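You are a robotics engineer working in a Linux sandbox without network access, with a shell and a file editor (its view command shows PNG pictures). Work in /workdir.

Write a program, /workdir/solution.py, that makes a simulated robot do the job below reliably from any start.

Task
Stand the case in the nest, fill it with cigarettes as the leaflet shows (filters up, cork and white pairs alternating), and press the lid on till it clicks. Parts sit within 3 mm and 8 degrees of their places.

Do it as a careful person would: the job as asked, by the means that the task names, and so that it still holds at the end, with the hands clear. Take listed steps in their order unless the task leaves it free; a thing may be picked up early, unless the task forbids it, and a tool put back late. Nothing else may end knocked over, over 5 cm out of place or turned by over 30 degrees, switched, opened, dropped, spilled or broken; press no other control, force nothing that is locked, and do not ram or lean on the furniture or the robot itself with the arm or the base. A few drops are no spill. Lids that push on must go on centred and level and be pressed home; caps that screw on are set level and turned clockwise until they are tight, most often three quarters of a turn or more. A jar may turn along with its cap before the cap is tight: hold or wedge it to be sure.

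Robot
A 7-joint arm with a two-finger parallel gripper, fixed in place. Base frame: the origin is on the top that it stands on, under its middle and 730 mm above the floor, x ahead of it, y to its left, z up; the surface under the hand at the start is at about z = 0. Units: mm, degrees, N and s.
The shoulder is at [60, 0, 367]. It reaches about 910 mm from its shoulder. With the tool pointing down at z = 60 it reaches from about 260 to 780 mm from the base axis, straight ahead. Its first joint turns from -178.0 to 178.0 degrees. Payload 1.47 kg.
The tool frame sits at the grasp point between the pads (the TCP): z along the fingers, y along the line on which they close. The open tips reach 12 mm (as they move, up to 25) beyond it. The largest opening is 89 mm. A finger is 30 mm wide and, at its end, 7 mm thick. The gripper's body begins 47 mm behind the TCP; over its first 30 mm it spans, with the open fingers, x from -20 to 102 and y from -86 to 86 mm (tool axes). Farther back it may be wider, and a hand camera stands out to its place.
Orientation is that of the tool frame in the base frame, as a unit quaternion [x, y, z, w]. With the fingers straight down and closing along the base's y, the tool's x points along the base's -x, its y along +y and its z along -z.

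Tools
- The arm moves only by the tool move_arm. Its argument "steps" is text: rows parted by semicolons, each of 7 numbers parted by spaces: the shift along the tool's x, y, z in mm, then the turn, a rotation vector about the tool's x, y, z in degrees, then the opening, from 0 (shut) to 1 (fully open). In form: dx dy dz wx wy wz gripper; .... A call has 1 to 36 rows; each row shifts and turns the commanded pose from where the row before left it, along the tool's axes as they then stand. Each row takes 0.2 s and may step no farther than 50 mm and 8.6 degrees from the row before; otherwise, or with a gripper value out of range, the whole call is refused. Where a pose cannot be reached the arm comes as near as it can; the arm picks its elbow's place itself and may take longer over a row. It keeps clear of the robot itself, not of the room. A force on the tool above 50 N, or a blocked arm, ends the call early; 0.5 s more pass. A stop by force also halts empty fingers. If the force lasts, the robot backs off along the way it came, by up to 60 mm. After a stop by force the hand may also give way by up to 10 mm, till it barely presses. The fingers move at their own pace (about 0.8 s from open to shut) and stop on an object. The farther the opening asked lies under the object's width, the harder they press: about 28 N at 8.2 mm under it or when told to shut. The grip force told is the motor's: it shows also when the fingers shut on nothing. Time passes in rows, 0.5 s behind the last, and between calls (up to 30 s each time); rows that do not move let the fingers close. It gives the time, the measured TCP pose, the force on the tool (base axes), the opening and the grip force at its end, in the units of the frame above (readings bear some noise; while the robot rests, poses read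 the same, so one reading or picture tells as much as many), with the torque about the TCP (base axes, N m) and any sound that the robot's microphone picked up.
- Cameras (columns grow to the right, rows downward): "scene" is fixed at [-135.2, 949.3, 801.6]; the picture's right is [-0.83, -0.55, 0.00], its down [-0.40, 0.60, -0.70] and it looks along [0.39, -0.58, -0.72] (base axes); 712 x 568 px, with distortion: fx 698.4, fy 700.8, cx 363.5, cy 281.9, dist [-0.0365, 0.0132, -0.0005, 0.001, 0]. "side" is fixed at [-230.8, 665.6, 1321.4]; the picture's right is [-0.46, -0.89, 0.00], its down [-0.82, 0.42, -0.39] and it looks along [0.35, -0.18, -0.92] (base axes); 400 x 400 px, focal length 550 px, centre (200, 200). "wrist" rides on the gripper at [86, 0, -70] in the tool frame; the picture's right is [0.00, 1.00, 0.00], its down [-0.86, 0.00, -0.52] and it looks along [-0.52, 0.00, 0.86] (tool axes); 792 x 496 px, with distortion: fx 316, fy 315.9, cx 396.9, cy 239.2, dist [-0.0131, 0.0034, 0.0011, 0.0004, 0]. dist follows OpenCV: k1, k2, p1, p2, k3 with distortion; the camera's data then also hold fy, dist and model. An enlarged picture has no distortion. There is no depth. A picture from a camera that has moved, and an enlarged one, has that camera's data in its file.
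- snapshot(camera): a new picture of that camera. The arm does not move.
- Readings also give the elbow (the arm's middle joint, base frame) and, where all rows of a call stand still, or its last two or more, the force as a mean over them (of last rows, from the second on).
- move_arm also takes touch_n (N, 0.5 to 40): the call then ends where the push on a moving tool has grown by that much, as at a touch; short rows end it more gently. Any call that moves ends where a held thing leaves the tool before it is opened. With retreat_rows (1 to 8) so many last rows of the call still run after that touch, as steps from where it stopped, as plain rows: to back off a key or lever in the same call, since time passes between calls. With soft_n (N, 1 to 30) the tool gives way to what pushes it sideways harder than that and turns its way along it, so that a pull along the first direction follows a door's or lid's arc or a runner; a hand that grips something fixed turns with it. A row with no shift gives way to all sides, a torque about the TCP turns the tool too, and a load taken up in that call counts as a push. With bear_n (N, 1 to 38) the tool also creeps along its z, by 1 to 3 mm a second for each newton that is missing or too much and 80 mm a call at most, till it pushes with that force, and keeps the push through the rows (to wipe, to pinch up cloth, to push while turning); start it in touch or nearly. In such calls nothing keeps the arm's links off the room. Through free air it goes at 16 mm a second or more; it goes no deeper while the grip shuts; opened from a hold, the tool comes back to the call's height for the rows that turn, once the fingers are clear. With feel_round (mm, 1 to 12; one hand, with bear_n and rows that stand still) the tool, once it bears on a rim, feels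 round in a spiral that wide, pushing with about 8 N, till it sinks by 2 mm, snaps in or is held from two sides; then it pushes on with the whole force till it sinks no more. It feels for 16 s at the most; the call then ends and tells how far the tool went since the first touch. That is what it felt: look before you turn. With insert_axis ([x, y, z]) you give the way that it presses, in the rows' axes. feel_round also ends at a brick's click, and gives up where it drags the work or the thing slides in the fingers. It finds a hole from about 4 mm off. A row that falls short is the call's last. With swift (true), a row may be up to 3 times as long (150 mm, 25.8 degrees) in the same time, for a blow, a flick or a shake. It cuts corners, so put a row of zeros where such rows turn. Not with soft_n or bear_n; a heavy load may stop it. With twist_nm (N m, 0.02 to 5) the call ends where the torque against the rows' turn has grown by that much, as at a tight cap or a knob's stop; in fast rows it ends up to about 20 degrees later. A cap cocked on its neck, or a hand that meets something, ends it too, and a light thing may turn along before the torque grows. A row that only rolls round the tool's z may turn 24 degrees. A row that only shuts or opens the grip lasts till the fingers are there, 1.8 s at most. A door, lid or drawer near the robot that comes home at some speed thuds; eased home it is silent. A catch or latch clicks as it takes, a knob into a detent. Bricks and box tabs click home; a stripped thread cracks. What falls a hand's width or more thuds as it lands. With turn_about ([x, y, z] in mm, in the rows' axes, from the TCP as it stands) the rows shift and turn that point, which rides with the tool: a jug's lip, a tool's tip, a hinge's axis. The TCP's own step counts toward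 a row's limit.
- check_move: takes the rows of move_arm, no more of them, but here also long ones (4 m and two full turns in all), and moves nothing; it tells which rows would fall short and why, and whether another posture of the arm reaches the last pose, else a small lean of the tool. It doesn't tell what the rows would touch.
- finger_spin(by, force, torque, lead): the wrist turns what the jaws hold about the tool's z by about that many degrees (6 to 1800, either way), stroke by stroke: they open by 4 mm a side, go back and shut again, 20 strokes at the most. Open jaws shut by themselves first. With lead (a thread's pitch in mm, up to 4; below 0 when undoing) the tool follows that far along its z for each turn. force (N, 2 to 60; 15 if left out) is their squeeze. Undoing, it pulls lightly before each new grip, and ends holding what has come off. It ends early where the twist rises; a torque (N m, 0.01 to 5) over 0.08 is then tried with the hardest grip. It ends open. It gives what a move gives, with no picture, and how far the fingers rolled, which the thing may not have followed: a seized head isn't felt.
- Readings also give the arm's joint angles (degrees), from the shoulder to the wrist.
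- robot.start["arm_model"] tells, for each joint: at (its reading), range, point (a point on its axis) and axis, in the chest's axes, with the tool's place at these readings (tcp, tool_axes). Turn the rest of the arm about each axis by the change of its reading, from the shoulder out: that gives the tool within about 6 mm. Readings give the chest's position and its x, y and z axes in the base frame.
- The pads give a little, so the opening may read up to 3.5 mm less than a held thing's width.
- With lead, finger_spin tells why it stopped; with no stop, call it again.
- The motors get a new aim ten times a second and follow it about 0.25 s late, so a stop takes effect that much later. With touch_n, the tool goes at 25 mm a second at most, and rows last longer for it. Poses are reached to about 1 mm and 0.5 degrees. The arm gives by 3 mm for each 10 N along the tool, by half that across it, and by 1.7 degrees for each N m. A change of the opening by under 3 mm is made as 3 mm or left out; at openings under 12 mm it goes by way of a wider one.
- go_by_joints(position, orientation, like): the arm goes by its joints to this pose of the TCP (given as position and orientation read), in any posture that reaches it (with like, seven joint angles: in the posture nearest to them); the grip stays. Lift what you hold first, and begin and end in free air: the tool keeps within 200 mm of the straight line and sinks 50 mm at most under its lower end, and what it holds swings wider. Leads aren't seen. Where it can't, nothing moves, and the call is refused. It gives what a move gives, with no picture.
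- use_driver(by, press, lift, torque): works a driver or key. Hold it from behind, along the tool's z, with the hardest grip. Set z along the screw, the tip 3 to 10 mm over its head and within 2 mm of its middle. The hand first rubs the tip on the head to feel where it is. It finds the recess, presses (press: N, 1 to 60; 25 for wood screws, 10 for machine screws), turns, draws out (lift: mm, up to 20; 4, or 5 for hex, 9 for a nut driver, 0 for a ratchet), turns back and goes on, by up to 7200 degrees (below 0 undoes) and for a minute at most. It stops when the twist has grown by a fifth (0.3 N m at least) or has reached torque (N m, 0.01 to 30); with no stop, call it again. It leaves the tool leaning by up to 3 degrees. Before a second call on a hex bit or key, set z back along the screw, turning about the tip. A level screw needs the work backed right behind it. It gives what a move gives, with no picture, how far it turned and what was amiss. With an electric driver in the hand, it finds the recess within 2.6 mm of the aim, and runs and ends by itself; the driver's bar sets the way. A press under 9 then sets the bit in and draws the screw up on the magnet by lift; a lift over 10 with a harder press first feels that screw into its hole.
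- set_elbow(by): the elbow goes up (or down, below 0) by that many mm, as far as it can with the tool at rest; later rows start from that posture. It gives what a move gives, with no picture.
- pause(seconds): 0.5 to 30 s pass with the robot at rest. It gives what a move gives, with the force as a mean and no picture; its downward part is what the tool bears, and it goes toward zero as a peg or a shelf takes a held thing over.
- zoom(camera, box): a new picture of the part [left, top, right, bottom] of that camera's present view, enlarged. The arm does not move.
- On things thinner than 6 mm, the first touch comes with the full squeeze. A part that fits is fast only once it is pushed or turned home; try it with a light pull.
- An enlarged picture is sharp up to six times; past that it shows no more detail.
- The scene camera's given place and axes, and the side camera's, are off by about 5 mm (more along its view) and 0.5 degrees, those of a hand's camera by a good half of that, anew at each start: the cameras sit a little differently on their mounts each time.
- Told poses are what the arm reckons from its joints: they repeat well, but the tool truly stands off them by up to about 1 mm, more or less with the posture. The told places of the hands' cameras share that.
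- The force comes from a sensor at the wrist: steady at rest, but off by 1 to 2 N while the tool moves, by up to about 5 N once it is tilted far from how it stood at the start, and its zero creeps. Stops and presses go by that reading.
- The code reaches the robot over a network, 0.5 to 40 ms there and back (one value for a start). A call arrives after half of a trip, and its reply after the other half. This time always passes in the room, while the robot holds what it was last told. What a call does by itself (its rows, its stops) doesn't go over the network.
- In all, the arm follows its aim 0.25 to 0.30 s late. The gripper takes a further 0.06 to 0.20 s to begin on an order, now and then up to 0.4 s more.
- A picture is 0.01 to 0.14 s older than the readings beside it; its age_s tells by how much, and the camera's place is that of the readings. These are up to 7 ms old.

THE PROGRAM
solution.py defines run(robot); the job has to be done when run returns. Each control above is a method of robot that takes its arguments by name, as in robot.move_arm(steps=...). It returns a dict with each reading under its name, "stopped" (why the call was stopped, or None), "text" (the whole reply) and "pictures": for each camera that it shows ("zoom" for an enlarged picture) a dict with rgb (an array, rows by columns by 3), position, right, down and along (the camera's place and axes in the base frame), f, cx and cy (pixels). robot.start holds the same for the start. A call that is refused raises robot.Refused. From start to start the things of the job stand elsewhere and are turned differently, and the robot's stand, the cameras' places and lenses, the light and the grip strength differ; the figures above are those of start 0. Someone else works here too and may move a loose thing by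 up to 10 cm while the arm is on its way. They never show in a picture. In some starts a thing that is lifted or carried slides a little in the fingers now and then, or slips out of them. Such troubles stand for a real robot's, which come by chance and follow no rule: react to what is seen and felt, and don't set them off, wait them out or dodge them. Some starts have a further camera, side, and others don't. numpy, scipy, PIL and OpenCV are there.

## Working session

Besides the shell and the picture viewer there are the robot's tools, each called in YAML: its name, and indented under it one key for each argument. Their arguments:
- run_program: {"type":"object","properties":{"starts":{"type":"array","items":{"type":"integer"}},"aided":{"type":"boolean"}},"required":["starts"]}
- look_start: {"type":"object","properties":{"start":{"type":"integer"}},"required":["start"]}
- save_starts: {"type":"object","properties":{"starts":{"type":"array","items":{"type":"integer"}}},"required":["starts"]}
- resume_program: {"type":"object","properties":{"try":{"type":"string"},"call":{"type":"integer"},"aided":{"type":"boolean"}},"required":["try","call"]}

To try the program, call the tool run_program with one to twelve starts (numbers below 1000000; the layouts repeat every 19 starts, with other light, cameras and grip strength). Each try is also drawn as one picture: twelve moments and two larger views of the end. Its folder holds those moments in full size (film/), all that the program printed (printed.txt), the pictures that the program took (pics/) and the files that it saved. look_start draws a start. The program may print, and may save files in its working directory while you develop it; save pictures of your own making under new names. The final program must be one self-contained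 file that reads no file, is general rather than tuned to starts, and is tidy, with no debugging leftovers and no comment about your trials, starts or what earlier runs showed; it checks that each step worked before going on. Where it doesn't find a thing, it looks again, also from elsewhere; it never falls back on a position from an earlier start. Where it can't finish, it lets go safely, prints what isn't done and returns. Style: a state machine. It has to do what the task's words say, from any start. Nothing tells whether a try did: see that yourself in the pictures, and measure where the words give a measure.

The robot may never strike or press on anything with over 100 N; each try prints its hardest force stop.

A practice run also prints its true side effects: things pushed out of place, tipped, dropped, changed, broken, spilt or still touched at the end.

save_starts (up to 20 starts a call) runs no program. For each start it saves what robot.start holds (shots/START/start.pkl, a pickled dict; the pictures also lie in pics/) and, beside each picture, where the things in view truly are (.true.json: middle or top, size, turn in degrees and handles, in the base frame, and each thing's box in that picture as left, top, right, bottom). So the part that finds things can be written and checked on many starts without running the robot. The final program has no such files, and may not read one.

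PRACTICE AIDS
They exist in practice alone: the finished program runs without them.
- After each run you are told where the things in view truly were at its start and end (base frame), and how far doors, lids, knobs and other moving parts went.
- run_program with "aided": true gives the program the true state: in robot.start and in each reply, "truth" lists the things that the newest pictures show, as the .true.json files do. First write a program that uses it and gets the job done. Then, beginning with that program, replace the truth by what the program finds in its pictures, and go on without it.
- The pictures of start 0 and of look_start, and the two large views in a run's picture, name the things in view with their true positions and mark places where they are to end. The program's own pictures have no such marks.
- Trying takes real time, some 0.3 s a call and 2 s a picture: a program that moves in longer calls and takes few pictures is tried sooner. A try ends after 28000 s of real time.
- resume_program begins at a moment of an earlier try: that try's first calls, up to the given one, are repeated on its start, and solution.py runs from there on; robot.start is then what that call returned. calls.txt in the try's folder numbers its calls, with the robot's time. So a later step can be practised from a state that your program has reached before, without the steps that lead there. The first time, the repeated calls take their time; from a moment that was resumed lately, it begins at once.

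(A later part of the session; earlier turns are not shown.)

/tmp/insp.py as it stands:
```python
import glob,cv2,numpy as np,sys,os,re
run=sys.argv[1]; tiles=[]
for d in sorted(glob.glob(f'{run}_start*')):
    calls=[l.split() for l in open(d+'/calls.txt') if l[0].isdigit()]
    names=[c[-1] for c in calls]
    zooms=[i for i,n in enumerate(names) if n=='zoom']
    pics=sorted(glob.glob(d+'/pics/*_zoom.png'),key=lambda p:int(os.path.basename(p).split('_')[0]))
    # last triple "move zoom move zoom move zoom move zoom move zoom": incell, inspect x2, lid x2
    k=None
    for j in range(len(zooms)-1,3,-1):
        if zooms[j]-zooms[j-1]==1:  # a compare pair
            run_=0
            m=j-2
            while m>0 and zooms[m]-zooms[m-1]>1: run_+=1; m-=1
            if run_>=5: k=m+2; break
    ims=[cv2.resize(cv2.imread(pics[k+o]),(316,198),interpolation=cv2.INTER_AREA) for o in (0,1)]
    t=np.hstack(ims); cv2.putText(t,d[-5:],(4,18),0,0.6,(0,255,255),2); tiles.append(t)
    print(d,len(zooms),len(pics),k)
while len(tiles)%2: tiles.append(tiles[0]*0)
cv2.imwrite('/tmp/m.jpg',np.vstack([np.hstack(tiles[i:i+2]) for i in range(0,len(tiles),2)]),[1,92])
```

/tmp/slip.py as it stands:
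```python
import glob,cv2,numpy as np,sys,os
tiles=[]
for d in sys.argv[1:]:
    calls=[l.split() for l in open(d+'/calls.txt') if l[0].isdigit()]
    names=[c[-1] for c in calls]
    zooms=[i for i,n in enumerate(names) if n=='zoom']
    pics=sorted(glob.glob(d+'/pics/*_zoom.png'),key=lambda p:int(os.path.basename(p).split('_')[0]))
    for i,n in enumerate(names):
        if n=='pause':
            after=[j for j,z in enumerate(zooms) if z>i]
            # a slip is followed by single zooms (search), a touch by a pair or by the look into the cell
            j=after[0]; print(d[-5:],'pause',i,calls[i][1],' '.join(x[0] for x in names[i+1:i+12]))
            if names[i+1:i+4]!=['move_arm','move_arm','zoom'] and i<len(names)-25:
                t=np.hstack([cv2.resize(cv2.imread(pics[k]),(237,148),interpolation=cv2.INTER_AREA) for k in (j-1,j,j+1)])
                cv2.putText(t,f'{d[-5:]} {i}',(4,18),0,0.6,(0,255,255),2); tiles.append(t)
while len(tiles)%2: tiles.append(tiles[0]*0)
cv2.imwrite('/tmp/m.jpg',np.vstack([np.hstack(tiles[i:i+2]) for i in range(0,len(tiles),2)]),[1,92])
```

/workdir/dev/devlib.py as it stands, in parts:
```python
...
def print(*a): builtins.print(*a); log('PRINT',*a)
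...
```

View /tmp/m.jpg

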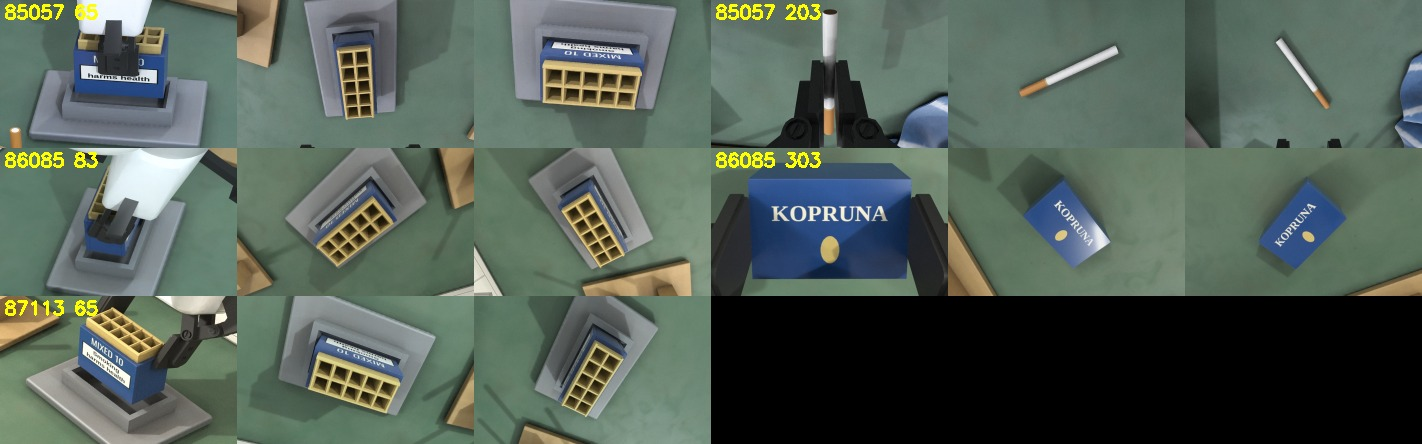

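run_program:
  starts: [88141,88655,89169,89683,90197,90711,91225,91739,92253,92767]
  aided: false

```text
start 88141: the program ran to its end; ended at 549 s after 361 calls; force stops 0; side effects: none; picture: runs/049_start88141/film.png
truly, at the start (base frame, mm): packing nest middle [264.0, 480.0, 18.0], turned -153.0 degrees; cigarette case middle [237.0, 216.0, 47.0], turned -38.0 degrees; cork-tipped cigarette middle [225.0, 730.0, 61.0], turned 90.0 degrees; cork-tipped cigarette middle [225.0, 675.0, 61.0], turned 90.0 degrees; cork-tipped cigarette middle [225.0, 620.0, 61.0], turned 90.0 degrees; cork-tipped cigarette middle [305.0, 730.0, 61.0], turned 90.0 degrees; cork-tipped cigarette middle [305.0, 675.0, 61.0], turned 90.0 degrees; cork-tipped cigarette middle [305.0, 620.0, 61.0], turned 90.0 degrees; white-tipped cigarette middle [305.0, 275.0, 61.0], turned 90.0 degrees; white-tipped cigarette middle [305.0, 225.0, 61.0], turned 90.0 degrees; white-tipped cigarette middle [305.0, 175.0, 61.0], turned 90.0 degrees; white-tipped cigarette middle [305.0, 125.0, 61.0], turned 90.0 degrees; case lid middle [380.0, 94.0, 18.0], turned -85.0 degrees; white tip stand middle [265.0, 200.0, 23.0], turned -90.0 degrees
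truly, at the end (base frame, mm): packing nest middle [264.0, 480.0, 18.0], turned -153.0 degrees; cigarette case middle [265.0, 480.0, 50.0], turned -153.0 degrees; cork-tipped cigarette middle [245.0, 463.0, 68.0], turned 87.0 degrees; cork-tipped cigarette middle [267.0, 475.0, 68.0], turned 91.0 degrees; cork-tipped cigarette middle [290.0, 486.0, 68.0], turned 72.0 degrees; cork-tipped cigarette middle [239.0, 474.0, 68.0], turned 85.0 degrees; cork-tipped cigarette middle [262.0, 485.0, 68.0], turned 87.0 degrees; cork-tipped cigarette middle [284.0, 497.0, 68.0], turned 86.0 degrees; white-tipped cigarette middle [251.0, 479.0, 68.0], turned 116.0 degrees; white-tipped cigarette middle [257.0, 469.0, 68.0], turned 102.0 degrees; white-tipped cigarette middle [274.0, 491.0, 68.0], turned 160.0 degrees; white-tipped cigarette middle [279.0, 480.0, 68.0], turned 133.0 degrees; case lid middle [265.0, 480.0, 98.0], turned -153.0 degrees; case leaflet middle [534.0, 347.0, 133.0], turned -88.0 degrees; cork tip stand middle [265.0, 675.0, 23.0], turned -90.0 degrees; white tip stand middle [265.0, 200.0, 23.0], turned -90.0 degrees
deliver: the thing slipped out of the fingers
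fetch: the thing slipped out of the fingers
Done: the case is filled and shut.

start 88655: the program ran to its end; ended at 464 s after 309 calls; force stops 0; side effects: none; picture: runs/049_start88655/film.png
truly, at the start (base frame, mm): packing nest middle [235.0, 339.0, 18.0], turned 83.0 degrees; cigarette case middle [269.0, 160.0, 47.0], turned -79.0 degrees; cork-tipped cigarette middle [218.0, 614.0, 61.0], turned 93.0 degrees; cork-tipped cigarette middle [220.0, 559.0, 61.0], turned 93.0 degrees; cork-tipped cigarette middle [223.0, 504.0, 61.0], turned 93.0 degrees; cork-tipped cigarette middle [298.0, 618.0, 61.0], turned 93.0 degrees; cork-tipped cigarette middle [300.0, 563.0, 61.0], turned 93.0 degrees; cork-tipped cigarette middle [303.0, 508.0, 61.0], turned 93.0 degrees; white-tipped cigarette middle [355.0, 131.0, 61.0], turned 75.0 degrees; white-tipped cigarette middle [342.0, 83.0, 61.0], turned 75.0 degrees; white-tipped cigarette middle [330.0, 35.0, 61.0], turned 75.0 degrees; white-tipped cigarette middle [317.0, -14.0, 61.0], turned 75.0 degrees; case lid middle [390.0, 0.0, 24.0], turned -49.0 degrees; cork tip stand middle [260.0, 561.0, 23.0], turned -87.0 degrees; case leaflet middle [563.0, 319.0, 133.0], turned -89.0 degrees; white tip stand middle [297.0, 69.0, 23.0], turned -105.0 degrees
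truly, at the end (base frame, mm): packing nest middle [235.0, 339.0, 18.0], turned 83.0 degrees; cigarette case middle [235.0, 339.0, 50.0], turned -96.0 degrees; cork-tipped cigarette middle [225.0, 314.0, 68.0], turned 84.0 degrees; cork-tipped cigarette middle [228.0, 339.0, 68.0], turned 84.0 degrees; cork-tipped cigarette middle [231.0, 364.0, 68.0], turned 83.0 degrees; cork-tipped cigarette middle [238.0, 313.0, 68.0], turned 83.0 degrees; cork-tipped cigarette middle [241.0, 338.0, 68.0], turned 98.0 degrees; cork-tipped cigarette middle [245.0, 363.0, 68.0], turned 97.0 degrees; white-tipped cigarette middle [242.0, 350.0, 68.0], turned 128.0 degrees; white-tipped cigarette middle [230.0, 352.0, 68.0], turned 129.0 degrees; case lid middle [235.0, 339.0, 98.0], turned -96.0 degrees; cork tip stand middle [261.0, 561.0, 23.0], turned -87.0 degrees; case leaflet middle [563.0, 319.0, 133.0], turned -89.0 degrees; white tip stand middle [297.0, 69.0, 23.0], turned -105.0 degrees
Done: the case is filled and shut.

start 89169: the program ran to its end; ended at 469 s after 307 calls; force stops 0; side effects: none; picture: runs/049_start89169/film.png
truly, at the start (base frame, mm): packing nest middle [456.0, 121.0, 18.0], turned -79.0 degrees; cigarette case middle [279.0, -61.0, 47.0], turned -157.0 degrees; cork-tipped cigarette middle [675.0, 357.0, 61.0], turned 45.0 degrees; cork-tipped cigarette middle [636.0, 318.0, 61.0], turned 45.0 degrees; cork-tipped cigarette middle [597.0, 279.0, 61.0], turned 45.0 degrees; cork-tipped cigarette middle [732.0, 301.0, 61.0], turned 45.0 degrees; cork-tipped cigarette middle [693.0, 262.0, 61.0], turned 45.0 degrees; cork-tipped cigarette middle [654.0, 223.0, 61.0], turned 45.0 degrees; white-tipped cigarette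 middle [410.0, -21.0, 61.0], turned 45.0 degrees; white-tipped cigarette middle [375.0, -57.0, 61.0], turned 45.0 degrees; white-tipped cigarette middle [339.0, -92.0, 61.0], turned 45.0 degrees; white-tipped cigarette middle [304.0, -127.0, 61.0], turned 45.0 degrees; case lid middle [396.0, -136.0, 24.0], turned 19.0 degrees; white tip stand middle [329.0, -46.0, 23.0], turned -135.0 degrees
truly, at the end (base frame, mm): packing nest middle [456.0, 121.0, 18.0], turned -79.0 degrees; cigarette case middle [456.0, 121.0, 50.0], turned 102.0 degrees; white-tipped cigarette middle [459.0, 134.0, 68.0], turned 57.0 degrees; white-tipped cigarette middle [447.0, 132.0, 68.0], turned 68.0 degrees; white-tipped cigarette middle [464.0, 109.0, 68.0], turned 71.0 degrees; white-tipped cigarette middle [452.0, 107.0, 68.0], turned 90.0 degrees; case lid middle [456.0, 121.0, 98.0], turned -78.0 degrees; white tip stand middle [329.0, -46.0, 23.0], turned -135.0 degrees; case leaflet middle [705.0, -70.0, 133.0], turned -132.0 degrees; cork tip stand middle [665.0, 289.0, 23.0], turned -135.0 degrees
Done: the case is filled and shut.

start 89683: the program ran to its end; ended at 522 s after 342 calls; force stops 0; side effects: none; picture: runs/049_start89683/film.png
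truly, at the start (base frame, mm): packing nest middle [225.0, 371.0, 18.0], turned 95.0 degrees; cigarette case middle [308.0, 724.0, 47.0], turned 3.0 degrees; cork-tipped cigarette middle [325.0, 120.0, 61.0], turned -90.0 degrees; cork-tipped cigarette middle [325.0, 175.0, 61.0], turned -90.0 degrees; cork-tipped cigarette middle [325.0, 230.0, 61.0], turned -90.0 degrees; cork-tipped cigarette middle [245.0, 120.0, 61.0], turned -90.0 degrees; cork-tipped cigarette middle [245.0, 175.0, 61.0], turned -90.0 degrees; cork-tipped cigarette middle [245.0, 230.0, 61.0], turned -90.0 degrees; white-tipped cigarette middle [249.0, 576.0, 61.0], turned -88.0 degrees; white-tipped cigarette middle [247.0, 626.0, 61.0], turned -88.0 degrees; white-tipped cigarette middle [245.0, 676.0, 61.0], turned -88.0 degrees; white-tipped cigarette middle [243.0, 726.0, 61.0], turned -88.0 degrees; case lid middle [382.0, 612.0, 25.0], turned 79.0 degrees; case leaflet middle [4.0, 440.0, 133.0], turned 95.0 degrees; cork tip stand middle [285.0, 175.0, 23.0], turned 90.0 degrees; white tip stand middle [286.0, 653.0, 23.0], turned 92.0 degrees
truly, at the end (base frame, mm): packing nest middle [225.0, 371.0, 18.0], turned 95.0 degrees; cigarette case middle [225.0, 372.0, 50.0], turned -84.0 degrees; cork-tipped cigarette middle [218.0, 372.0, 68.0], turned -54.0 degrees; cork-tipped cigarette middle [222.0, 347.0, 68.0], turned -74.0 degrees; cork-tipped cigarette middle [235.0, 347.0, 68.0], turned -70.0 degrees; cork-tipped cigarette middle [216.0, 397.0, 68.0], turned -54.0 degrees; cork-tipped cigarette middle [228.0, 398.0, 68.0], turned -70.0 degrees; cork-tipped cigarette middle [231.0, 373.0, 68.0], turned -69.0 degrees; white-tipped cigarette middle [217.0, 384.0, 68.0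], turned -98.0 degrees; white-tipped cigarette middle [231.0, 386.0, 68.0], turned -100.0 degrees; white-tipped cigarette middle [219.0, 359.0, 68.0], turned -100.0 degrees; white-tipped cigarette middle [232.0, 360.0, 68.0], turned -114.0 degrees; case lid middle [225.0, 372.0, 98.0], turned -84.0 degrees; case leaflet middle [4.0, 440.0, 133.0], turned 95.0 degrees; cork tip stand middle [286.0, 173.0, 23.0], turned 90.0 degrees; white tip stand middle [286.0, 652.0, 23.0], turned 93.0 degrees
fetch: the lid is not where it was seen
Done: the case is filled and shut.

start 90197: the program ran to its end; ended at 465 s after 312 calls; force stops 0; side effects: none; picture: runs/049_start90197/film.png
truly, at the start (base frame, mm): packing nest middle [216.0, 424.0, 18.0], turned 45.0 degrees; cigarette case middle [190.0, 193.0, 47.0], turned -55.0 degrees; cork-tipped cigarette middle [225.0, 730.0, 61.0], turned 90.0 degrees; cork-tipped cigarette middle [225.0, 675.0, 61.0], turned 90.0 degrees; cork-tipped cigarette middle [225.0, 620.0, 61.0], turned 90.0 degrees; cork-tipped cigarette middle [305.0, 730.0, 61.0], turned 90.0 degrees; cork-tipped cigarette middle [305.0, 675.0, 61.0], turned 90.0 degrees; cork-tipped cigarette middle [305.0, 620.0, 61.0], turned 90.0 degrees; white-tipped cigarette middle [305.0, 275.0, 61.0], turned 90.0 degrees; white-tipped cigarette middle [305.0, 225.0, 61.0], turned 90.0 degrees; white-tipped cigarette middle [305.0, 175.0, 61.0], turned 90.0 degrees; white-tipped cigarette middle [305.0, 125.0, 61.0], turned 90.0 degrees; case lid middle [342.0, 76.0, 24.0], turned -163.0 degrees; white tip stand middle [265.0, 200.0, 23.0], turned -90.0 degrees
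truly, at the end (base frame, mm): packing nest middle [216.0, 424.0, 18.0], turned 45.0 degrees; cigarette case middle [217.0, 424.0, 50.0], turned 44.0 degrees; cork-tipped cigarette middle [239.0, 437.0, 68.0], turned 90.0 degrees; cork-tipped cigarette middle [221.0, 419.0, 68.0], turned 90.0 degrees; cork-tipped cigarette middle [204.0, 401.0, 68.0], turned 89.0 degrees; cork-tipped cigarette middle [230.0, 445.0, 68.0], turned 89.0 degrees; cork-tipped cigarette middle [212.0, 428.0, 68.0], turned 89.0 degrees; cork-tipped cigarette middle [194.0, 410.0, 68.0], turned 90.0 degrees; white-tipped cigarette middle [212.0, 410.0, 68.0], turned 134.0 degrees; case lid middle [217.0, 424.0, 98.0], turned 44.0 degrees; white tip stand middle [265.0, 200.0, 23.0], turned -90.0 degrees; case leaflet middle [545.0, 387.0, 133.0], turned -87.0 degrees; cork tip stand middle [265.0, 675.0, 23.0], turned -90.0 degrees
Done: the case is filled and shut.

start 90711: the program ran to its end; ended at 504 s after 331 calls; force stops 0; side effects: none; picture: runs/049_start90711/film.png
truly, at the start (base frame, mm): packing nest middle [504.0, 165.0, 18.0], turned -13.0 degrees; cigarette case middle [365.0, -145.0, 18.0], turned 17.0 degrees; cork-tipped cigarette middle [672.0, 413.0, 61.0], turned 42.0 degrees; cork-tipped cigarette middle [631.0, 377.0, 61.0], turned 42.0 degrees; cork-tipped cigarette middle [590.0, 340.0, 61.0], turned 42.0 degrees; cork-tipped cigarette middle [725.0, 353.0, 61.0], turned 42.0 degrees; cork-tipped cigarette middle [684.0, 317.0, 61.0], turned 42.0 degrees; cork-tipped cigarette middle [643.0, 281.0, 61.0], turned 42.0 degrees; white-tipped cigarette middle [424.0, 41.0, 61.0], turned 38.0 degrees; white-tipped cigarette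 middle [384.0, 11.0, 61.0], turned 38.0 degrees; white-tipped cigarette middle [345.0, -20.0, 61.0], turned 38.0 degrees; white-tipped cigarette middle [305.0, -50.0, 61.0], turned 38.0 degrees; case lid middle [344.0, 54.0, 29.0], turned -107.0 degrees; white tip stand middle [340.0, 27.0, 23.0], turned -142.0 degrees; case leaflet middle [701.0, -5.0, 133.0], turned -136.0 degrees; cork tip stand middle [658.0, 347.0, 23.0], turned -138.0 degrees
truly, at the end (base frame, mm): packing nest middle [504.0, 165.0, 18.0], turned -13.0 degrees; cigarette case middle [504.0, 164.0, 50.0], turned -13.0 degrees; cork-tipped cigarette middle [527.0, 152.0, 68.0], turned 32.0 degrees; cork-tipped cigarette middle [503.0, 159.0, 68.0], turned 33.0 degrees; cork-tipped cigarette middle [479.0, 163.0, 68.0], turned 32.0 degrees; cork-tipped cigarette middle [530.0, 164.0, 68.0], turned 33.0 degrees; cork-tipped cigarette middle [505.0, 170.0, 68.0], turned 33.0 degrees; cork-tipped cigarette middle [481.0, 175.0, 68.0], turned 32.0 degrees; white-tipped cigarette middle [518.0, 168.0, 68.0], turned 47.0 degrees; white-tipped cigarette middle [515.0, 155.0, 68.0], turned 46.0 degrees; white-tipped cigarette middle [493.0, 173.0, 68.0], turned 62.0 degrees; white-tipped cigarette middle [490.0, 160.0, 68.0], turned 62.0 degrees; case lid middle [504.0, 164.0, 98.0], turned -12.0 degrees; case leaflet middle [701.0, -5.0, 133.0], turned -136.0 degrees; white tip stand middle [340.0, 27.0, 23.0], turned -142.0 degrees; cork tip stand middle [657.0, 347.0, 23.0], turned -138.0 degrees
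Done: the case is filled and shut.

start 91225: the program ran to its end; ended at 460 s after 305 calls; force stops 0; side effects: none; picture: runs/049_start91225/film.png
truly, at the start (base frame, mm): packing nest middle [555.0, 98.0, 18.0], turned -125.0 degrees; cigarette case middle [506.0, -9.0, 23.0], turned 121.0 degrees; cork-tipped cigarette middle [683.0, 354.0, 61.0], turned 40.0 degrees; cork-tipped cigarette middle [641.0, 318.0, 61.0], turned 40.0 degrees; cork-tipped cigarette middle [599.0, 283.0, 61.0], turned 40.0 degrees; cork-tipped cigarette middle [734.0, 293.0, 61.0], turned 40.0 degrees; cork-tipped cigarette middle [692.0, 257.0, 61.0], turned 40.0 degrees; cork-tipped cigarette middle [650.0, 222.0, 61.0], turned 40.0 degrees; white-tipped cigarette middle [420.0, -43.0, 61.0], turned 37.0 degrees; white-tipped cigarette middle [380.0, -73.0, 61.0], turned 37.0 degrees; white-tipped cigarette middle [340.0, -103.0, 61.0], turned 37.0 degrees; white-tipped cigarette middle [300.0, -133.0, 61.0], turned 37.0 degrees; case lid middle [369.0, -162.0, 24.0], turned 76.0 degrees; white tip stand middle [336.0, -56.0, 23.0], turned -143.0 degrees
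truly, at the end (base frame, mm): packing nest middle [555.0, 98.0, 18.0], turned -125.0 degrees; cigarette case middle [555.0, 99.0, 50.0], turned 55.0 degrees; cork-tipped cigarette middle [565.0, 123.0, 68.0], turned 25.0 degrees; cork-tipped cigarette middle [550.0, 103.0, 68.0], turned 25.0 degrees; cork-tipped cigarette middle [536.0, 82.0, 68.0], turned 24.0 degrees; cork-tipped cigarette middle [574.0, 116.0, 68.0], turned 25.0 degrees; cork-tipped cigarette middle [561.0, 94.0, 68.0], turned 27.0 degrees; cork-tipped cigarette middle [546.0, 75.0, 68.0], turned 25.0 degrees; white-tipped cigarette middle [567.0, 105.0, 68.0], turned 52.0 degrees; white-tipped cigarette middle [558.0, 112.0, 68.0], turned 69.0 degrees; white-tipped cigarette middle [553.0, 85.0, 68.0], turned 69.0 degrees; white-tipped cigarette middle [543.0, 92.0, 68.0], turned 84.0 degrees; case lid middle [555.0, 99.0, 98.0], turned 54.0 degrees; case leaflet middle [709.0, -51.0, 133.0], turned -133.0 degrees; cork tip stand middle [666.0, 288.0, 23.0], turned -140.0 degrees; white tip stand middle [336.0, -56.0, 23.0], turned -143.0 degrees
Done: the case is filled and shut.

start 91739: the program ran to its end; ended at 508 s after 327 calls; force stops 0; side effects: none; picture: runs/049_start91739/film.png
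truly, at the start (base frame, mm): packing nest middle [269.0, 354.0, 18.0], turned -39.0 degrees; cigarette case middle [217.0, 72.0, 47.0], turned -155.0 degrees; cork-tipped cigarette middle [231.0, 621.0, 61.0], turned 86.0 degrees; cork-tipped cigarette middle [228.0, 566.0, 61.0], turned 86.0 degrees; cork-tipped cigarette middle [224.0, 511.0, 61.0], turned 86.0 degrees; cork-tipped cigarette middle [311.0, 615.0, 61.0], turned 86.0 degrees; cork-tipped cigarette middle [307.0, 560.0, 61.0], turned 86.0 degrees; cork-tipped cigarette middle [304.0, 505.0, 61.0], turned 86.0 degrees; white-tipped cigarette middle [328.0, 166.0, 61.0], turned 82.0 degrees; white-tipped cigarette middle [320.0, 117.0, 61.0], turned 82.0 degrees; white-tipped cigarette middle [313.0, 67.0, 61.0], turned 82.0 degrees; white-tipped cigarette middle [306.0, 18.0, 61.0], turned 82.0 degrees; case lid middle [376.0, 36.0, 24.0], turned -47.0 degrees; cork tip stand middle [267.0, 563.0, 23.0], turned -94.0 degrees; white tip stand middle [277.0, 98.0, 23.0], turned -98.0 degrees
truly, at the end (base frame, mm): packing nest middle [269.0, 354.0, 18.0], turned -39.0 degrees; cigarette case middle [269.0, 354.0, 50.0], turned -39.0 degrees; cork-tipped cigarette middle [245.0, 365.0, 68.0], turned 81.0 degrees; cork-tipped cigarette middle [264.0, 349.0, 68.0], turned 80.0 degrees; cork-tipped cigarette middle [284.0, 333.0, 68.0], turned 65.0 degrees; cork-tipped cigarette middle [253.0, 374.0, 68.0], turned 82.0 degrees; cork-tipped cigarette middle [273.0, 359.0, 68.0], turned 80.0 degrees; cork-tipped cigarette middle [292.0, 343.0, 68.0], turned 66.0 degrees; white-tipped cigarette middle [263.0, 367.0, 68.0], turned 111.0 degrees; white-tipped cigarette middle [255.0, 357.0, 68.0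], turned 125.0 degrees; white-tipped cigarette middle [282.0, 350.0, 68.0], turned 111.0 degrees; white-tipped cigarette middle [275.0, 341.0, 68.0], turned 126.0 degrees; case lid middle [269.0, 354.0, 98.0], turned -40.0 degrees; cork tip stand middle [266.0, 563.0, 23.0], turned -94.0 degrees; case leaflet middle [549.0, 255.0, 133.0], turned -92.0 degrees; white tip stand middle [277.0, 98.0, 23.0], turned -98.0 degrees
Done: the case is filled and shut.

start 92253: the program ran to its end; ended at 592 s after 367 calls; force stops 0; side effects: none; picture: runs/049_start92253/film.png
truly, at the start (base frame, mm): packing nest middle [483.0, 139.0, 18.0], turned -62.0 degrees; cigarette case middle [485.0, -108.0, 18.0], turned 72.0 degrees; cork-tipped cigarette middle [673.0, 349.0, 61.0], turned 44.0 degrees; cork-tipped cigarette middle [633.0, 310.0, 61.0], turned 44.0 degrees; cork-tipped cigarette middle [593.0, 272.0, 61.0], turned 44.0 degrees; cork-tipped cigarette middle [728.0, 291.0, 61.0], turned 44.0 degrees; cork-tipped cigarette middle [689.0, 253.0, 61.0], turned 44.0 degrees; cork-tipped cigarette middle [649.0, 215.0, 61.0], turned 44.0 degrees; white-tipped cigarette middle [406.0, -37.0, 61.0], turned 48.0 degrees; white-tipped cigarette middle [372.0, -74.0, 61.0], turned 48.0 degrees; white-tipped cigarette middle [339.0, -111.0, 61.0], turned 48.0 degrees; white-tipped cigarette middle [305.0, -148.0, 61.0], turned 48.0 degrees; case lid middle [392.0, 30.0, 27.0], turned -102.0 degrees
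truly, at the end (base frame, mm): packing nest middle [483.0, 139.0, 18.0], turned -62.0 degrees; cigarette case middle [483.0, 139.0, 50.0], turned 118.0 degrees; cork-tipped cigarette middle [466.0, 158.0, 68.0], turned 43.0 degrees; cork-tipped cigarette middle [478.0, 135.0, 68.0], turned 28.0 degrees; cork-tipped cigarette middle [490.0, 114.0, 68.0], turned 27.0 degrees; cork-tipped cigarette middle [477.0, 164.0, 68.0], turned 43.0 degrees; cork-tipped cigarette middle [489.0, 142.0, 68.0], turned 28.0 degrees; cork-tipped cigarette middle [501.0, 120.0, 68.0], turned 42.0 degrees; white-tipped cigarette middle [483.0, 153.0, 68.0], turned 74.0 degrees; white-tipped cigarette middle [472.0, 147.0, 68.0], turned 74.0 degrees; white-tipped cigarette middle [495.0, 131.0, 68.0], turned 88.0 degrees; white-tipped cigarette middle [484.0, 125.0, 68.0], turned 88.0 degrees; case lid middle [483.0, 139.0, 98.0], turned 118.0 degrees; case leaflet middle [734.0, -43.0, 133.0], turned -135.0 degrees; white tip stand middle [326.0, -66.0, 23.0], turned -132.0 degrees; cork tip stand middle [661.0, 281.0, 23.0], turned -136.0 degrees
Done: the case is filled and shut.

start 92767: the program ran to its end; ended at 459 s after 305 calls; force stops 0; side effects: none; picture: runs/049_start92767/film.png
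truly, at the start (base frame, mm): packing nest middle [517.0, 99.0, 18.0], turned 31.0 degrees; cigarette case middle [241.0, -16.0, 43.0], turned 106.0 degrees; cork-tipped cigarette middle [675.0, 357.0, 61.0], turned 45.0 degrees; cork-tipped cigarette middle [636.0, 318.0, 61.0], turned 45.0 degrees; cork-tipped cigarette middle [597.0, 279.0, 61.0], turned 45.0 degrees; cork-tipped cigarette middle [732.0, 301.0, 61.0], turned 45.0 degrees; cork-tipped cigarette middle [693.0, 262.0, 61.0], turned 45.0 degrees; cork-tipped cigarette middle [654.0, 223.0, 61.0], turned 45.0 degrees; white-tipped cigarette middle [422.0, -28.0, 61.0], turned 47.0 degrees; white-tipped cigarette middle [388.0, -65.0, 61.0], turned 47.0 degrees; white-tipped cigarette middle [354.0, -101.0, 61.0], turned 47.0 degrees; white-tipped cigarette middle [321.0, -138.0, 61.0], turned 47.0 degrees; case lid middle [365.0, 46.0, 29.0], turned 50.0 degrees; white tip stand middle [342.0, -56.0, 23.0], turned -133.0 degrees; case leaflet middle [710.0, -40.0, 133.0], turned -138.0 degrees; filter flannel middle [228.0, -302.0, 20.0], its own corners [[216.0, -297.0, 1.0], [112.0, -309.0, 10.0], [132.0, -331.0, 41.0], [358.0, -346.0, 1.0]], 26% lying open
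truly, at the end (base frame, mm): packing nest middle [517.0, 99.0, 18.0], turned 31.0 degrees; cigarette case middle [518.0, 99.0, 50.0], turned 31.0 degrees; cork-tipped cigarette middle [536.0, 117.0, 68.0], turned 31.0 degrees; cork-tipped cigarette middle [515.0, 104.0, 68.0], turned 31.0 degrees; cork-tipped cigarette middle [493.0, 91.0, 68.0], turned 31.0 degrees; cork-tipped cigarette middle [543.0, 106.0, 68.0], turned 31.0 degrees; cork-tipped cigarette middle [521.0, 93.0, 68.0], turned 46.0 degrees; cork-tipped cigarette middle [500.0, 80.0, 68.0], turned 46.0 degrees; white-tipped cigarette middle [532.0, 101.0, 68.0], turned 46.0 degrees; white-tipped cigarette middle [525.0, 111.0, 68.0], turned 61.0 degrees; white-tipped cigarette middle [510.0, 87.0, 68.0], turned 63.0 degrees; white-tipped cigarette middle [504.0, 98.0, 68.0], turned 75.0 degrees; case lid middle [518.0, 99.0, 98.0], turned 31.0 degrees; case leaflet middle [710.0, -40.0, 133.0], turned -138.0 degrees; white tip stand middle [342.0, -56.0, 23.0], turned -133.0 degrees; cork tip stand middle [664.0, 290.0, 23.0], turned -135.0 degrees
Done: the case is filled and shut.
```

```bash
cd /workdir/runs && cat > /tmp/slip2.py <<'E'
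import glob,cv2,numpy as np,sys,os
tiles=[]
for arg in sys.argv[1:]:
    d,i=arg.split(':'); i=int(i)
    names=[l.split()[-1] for l in open(d+'/calls.txt') if l[0].isdigit()]
    zooms=[k for k,n in enumerate(names) if n=='zoom']
    pics=sorted(glob.glob(d+'/pics/*_zoom.png'),key=lambda p:int(os.path.basename(p).split('_')[0]))
    j=[j for j,z in enumerate(zooms) if z>i][0]
    t=np.hstack([cv2.resize(cv2.imread(pics[k]),(237,148),interpolation=cv2.INTER_AREA) for k in range(j-1,j+4)])
    cv2.putText(t,f'{d[-5:]} {i}',(4,18),0,0.6,(0,255,255),2); tiles.append(t)
cv2.imwrite('/tmp/m.jpg',np.vstack(tiles),[1,92])
E
python /tmp/slip2.py 048_start85057:175 048_start85057:276 048_start86085:52 048_start87113:79
```

```text
(no output)
```

View /tmp/m.jpg

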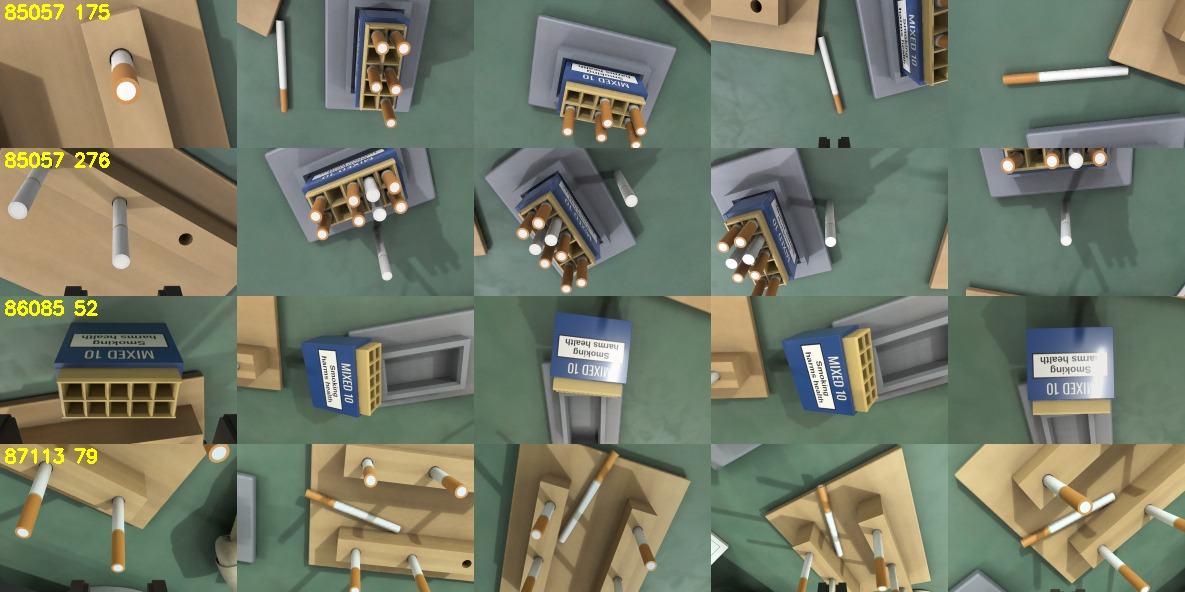

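```bash
cd /workdir/runs && python /tmp/insp.py 049 >/dev/null && cp /tmp/m.jpg /tmp/insp49.jpg; python /tmp/slip.py 049_start88141; python - <<'E'
import glob
for d in sorted(glob.glob('049_start*')):
    n=[l.split()[-1] for l in open(d+'/calls.txt') if l[0].isdigit()]
    print(d[-5:], ' '.join(x[0] for x in n[-16:]))
E
cmp ../solution.py 049_start88141/solution.py && cmp ../solution.py 048_start83001/solution.py && echo same
```

```text
88141 pause 54 117.2 m m z m z m z m z m z
88141 pause 80 156.4 m m m z m z m z m m m
88141 pause 131 222.1 m m z m z m z m m m m
88141 pause 316 476.0 m m m z m z m g m z m
88141 pause 341 516.3 m m m g m z m z m m m
88141 g m z m z m m m m m m m z m z m
88655 g m z m z m m m m m m m z m z m
89169 m m z m z m m m m m m m z m z m
89683 m m z m z m m m m m m m z m z m
90197 m z m z m m m m m m m m z m z m
90711 m z m z m m m m m m m m z m z m
91225 m z m z m m m m m m m m z m z m
91739 m m z m z m m m m m m m z m z m
92253 g m z m z m m m m m m m z m z m
92767 m z m z m m m m m m m m z m z m
same
```

View /tmp/insp49.jpg

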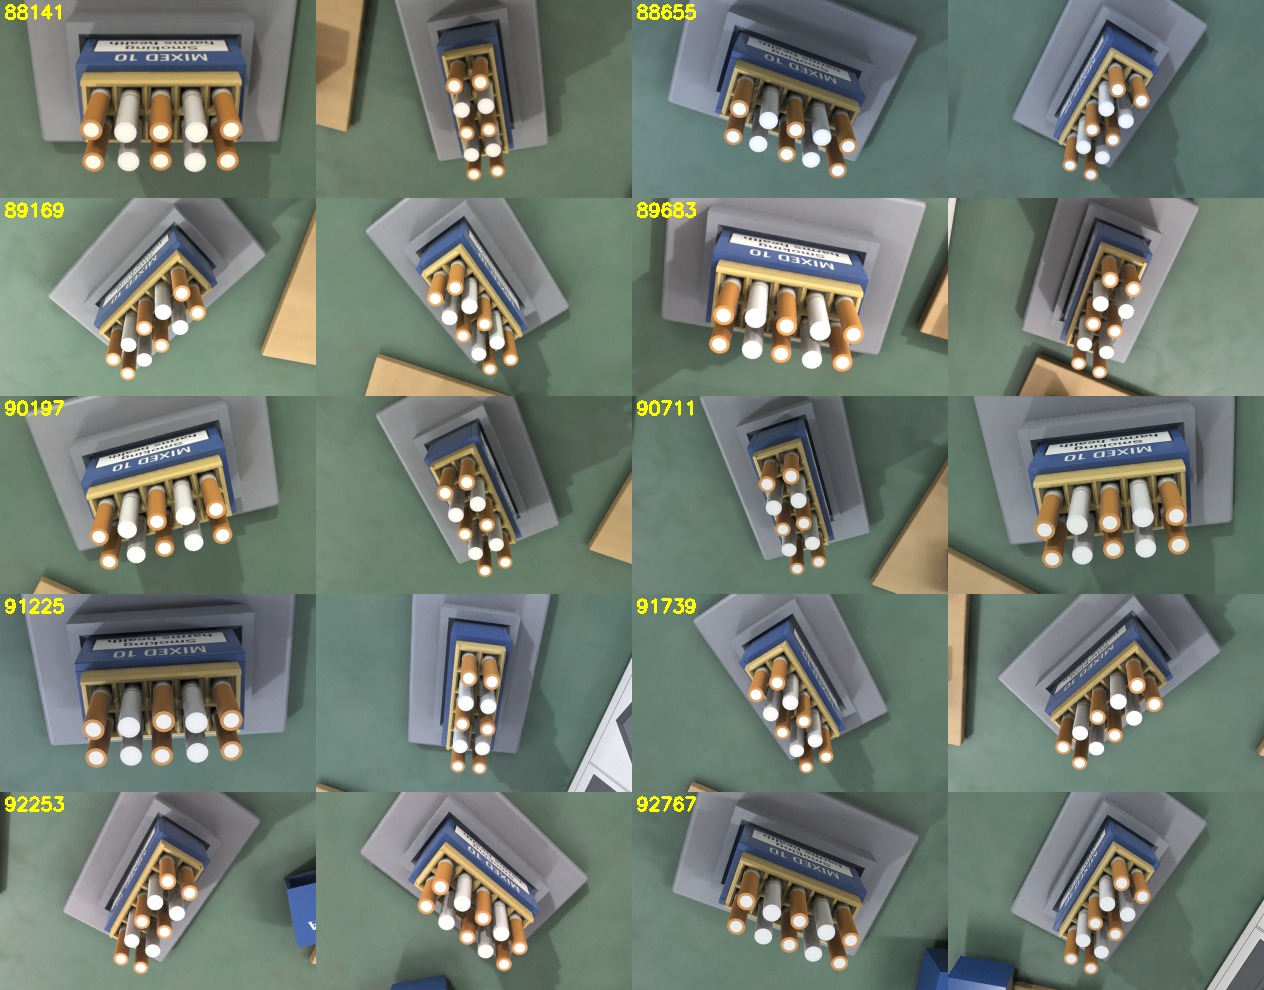

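```bash
cd /workdir/runs && python - <<'E'
n=[l.split()[-1] for l in open('049_start89683/calls.txt') if l[0].isdigit()]
print([(i,x[0]) for i,x in enumerate(n) if 268<i<325 and x[0] in 'zps'])
E
python /tmp/slip2.py 049_start88141:54 049_start88141:131 049_start89683:276 049_start89683:286 049_start89683:296
```

```text
[(269, 'z'), (271, 'z'), (273, 'z'), (275, 'z'), (278, 'z'), (280, 'z'), (282, 's'), (284, 's'), (285, 's'), (287, 'z'), (289, 'z'), (291, 'z'), (298, 'z'), (301, 'p'), (305, 'z'), (307, 'z'), (309, 'z'), (316, 'z'), (317, 'z'), (320, 'z'), (321, 'z'), (324, 'p')]
```

View /tmp/m.jpg

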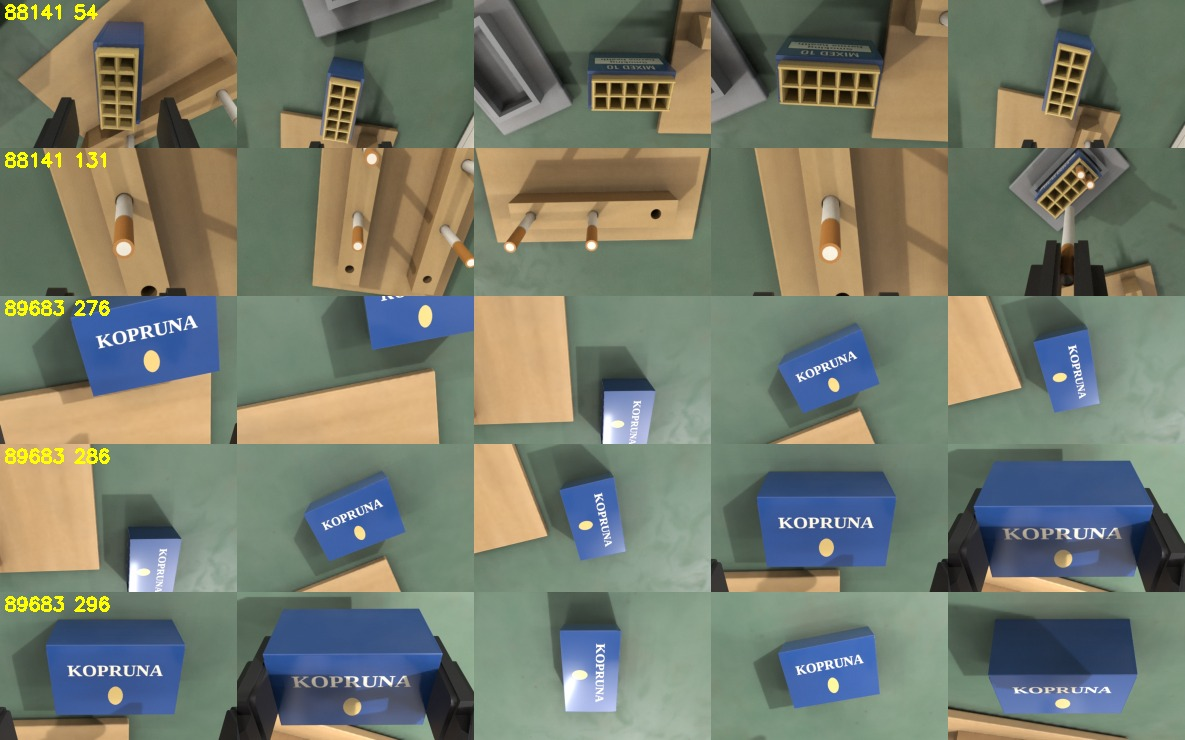

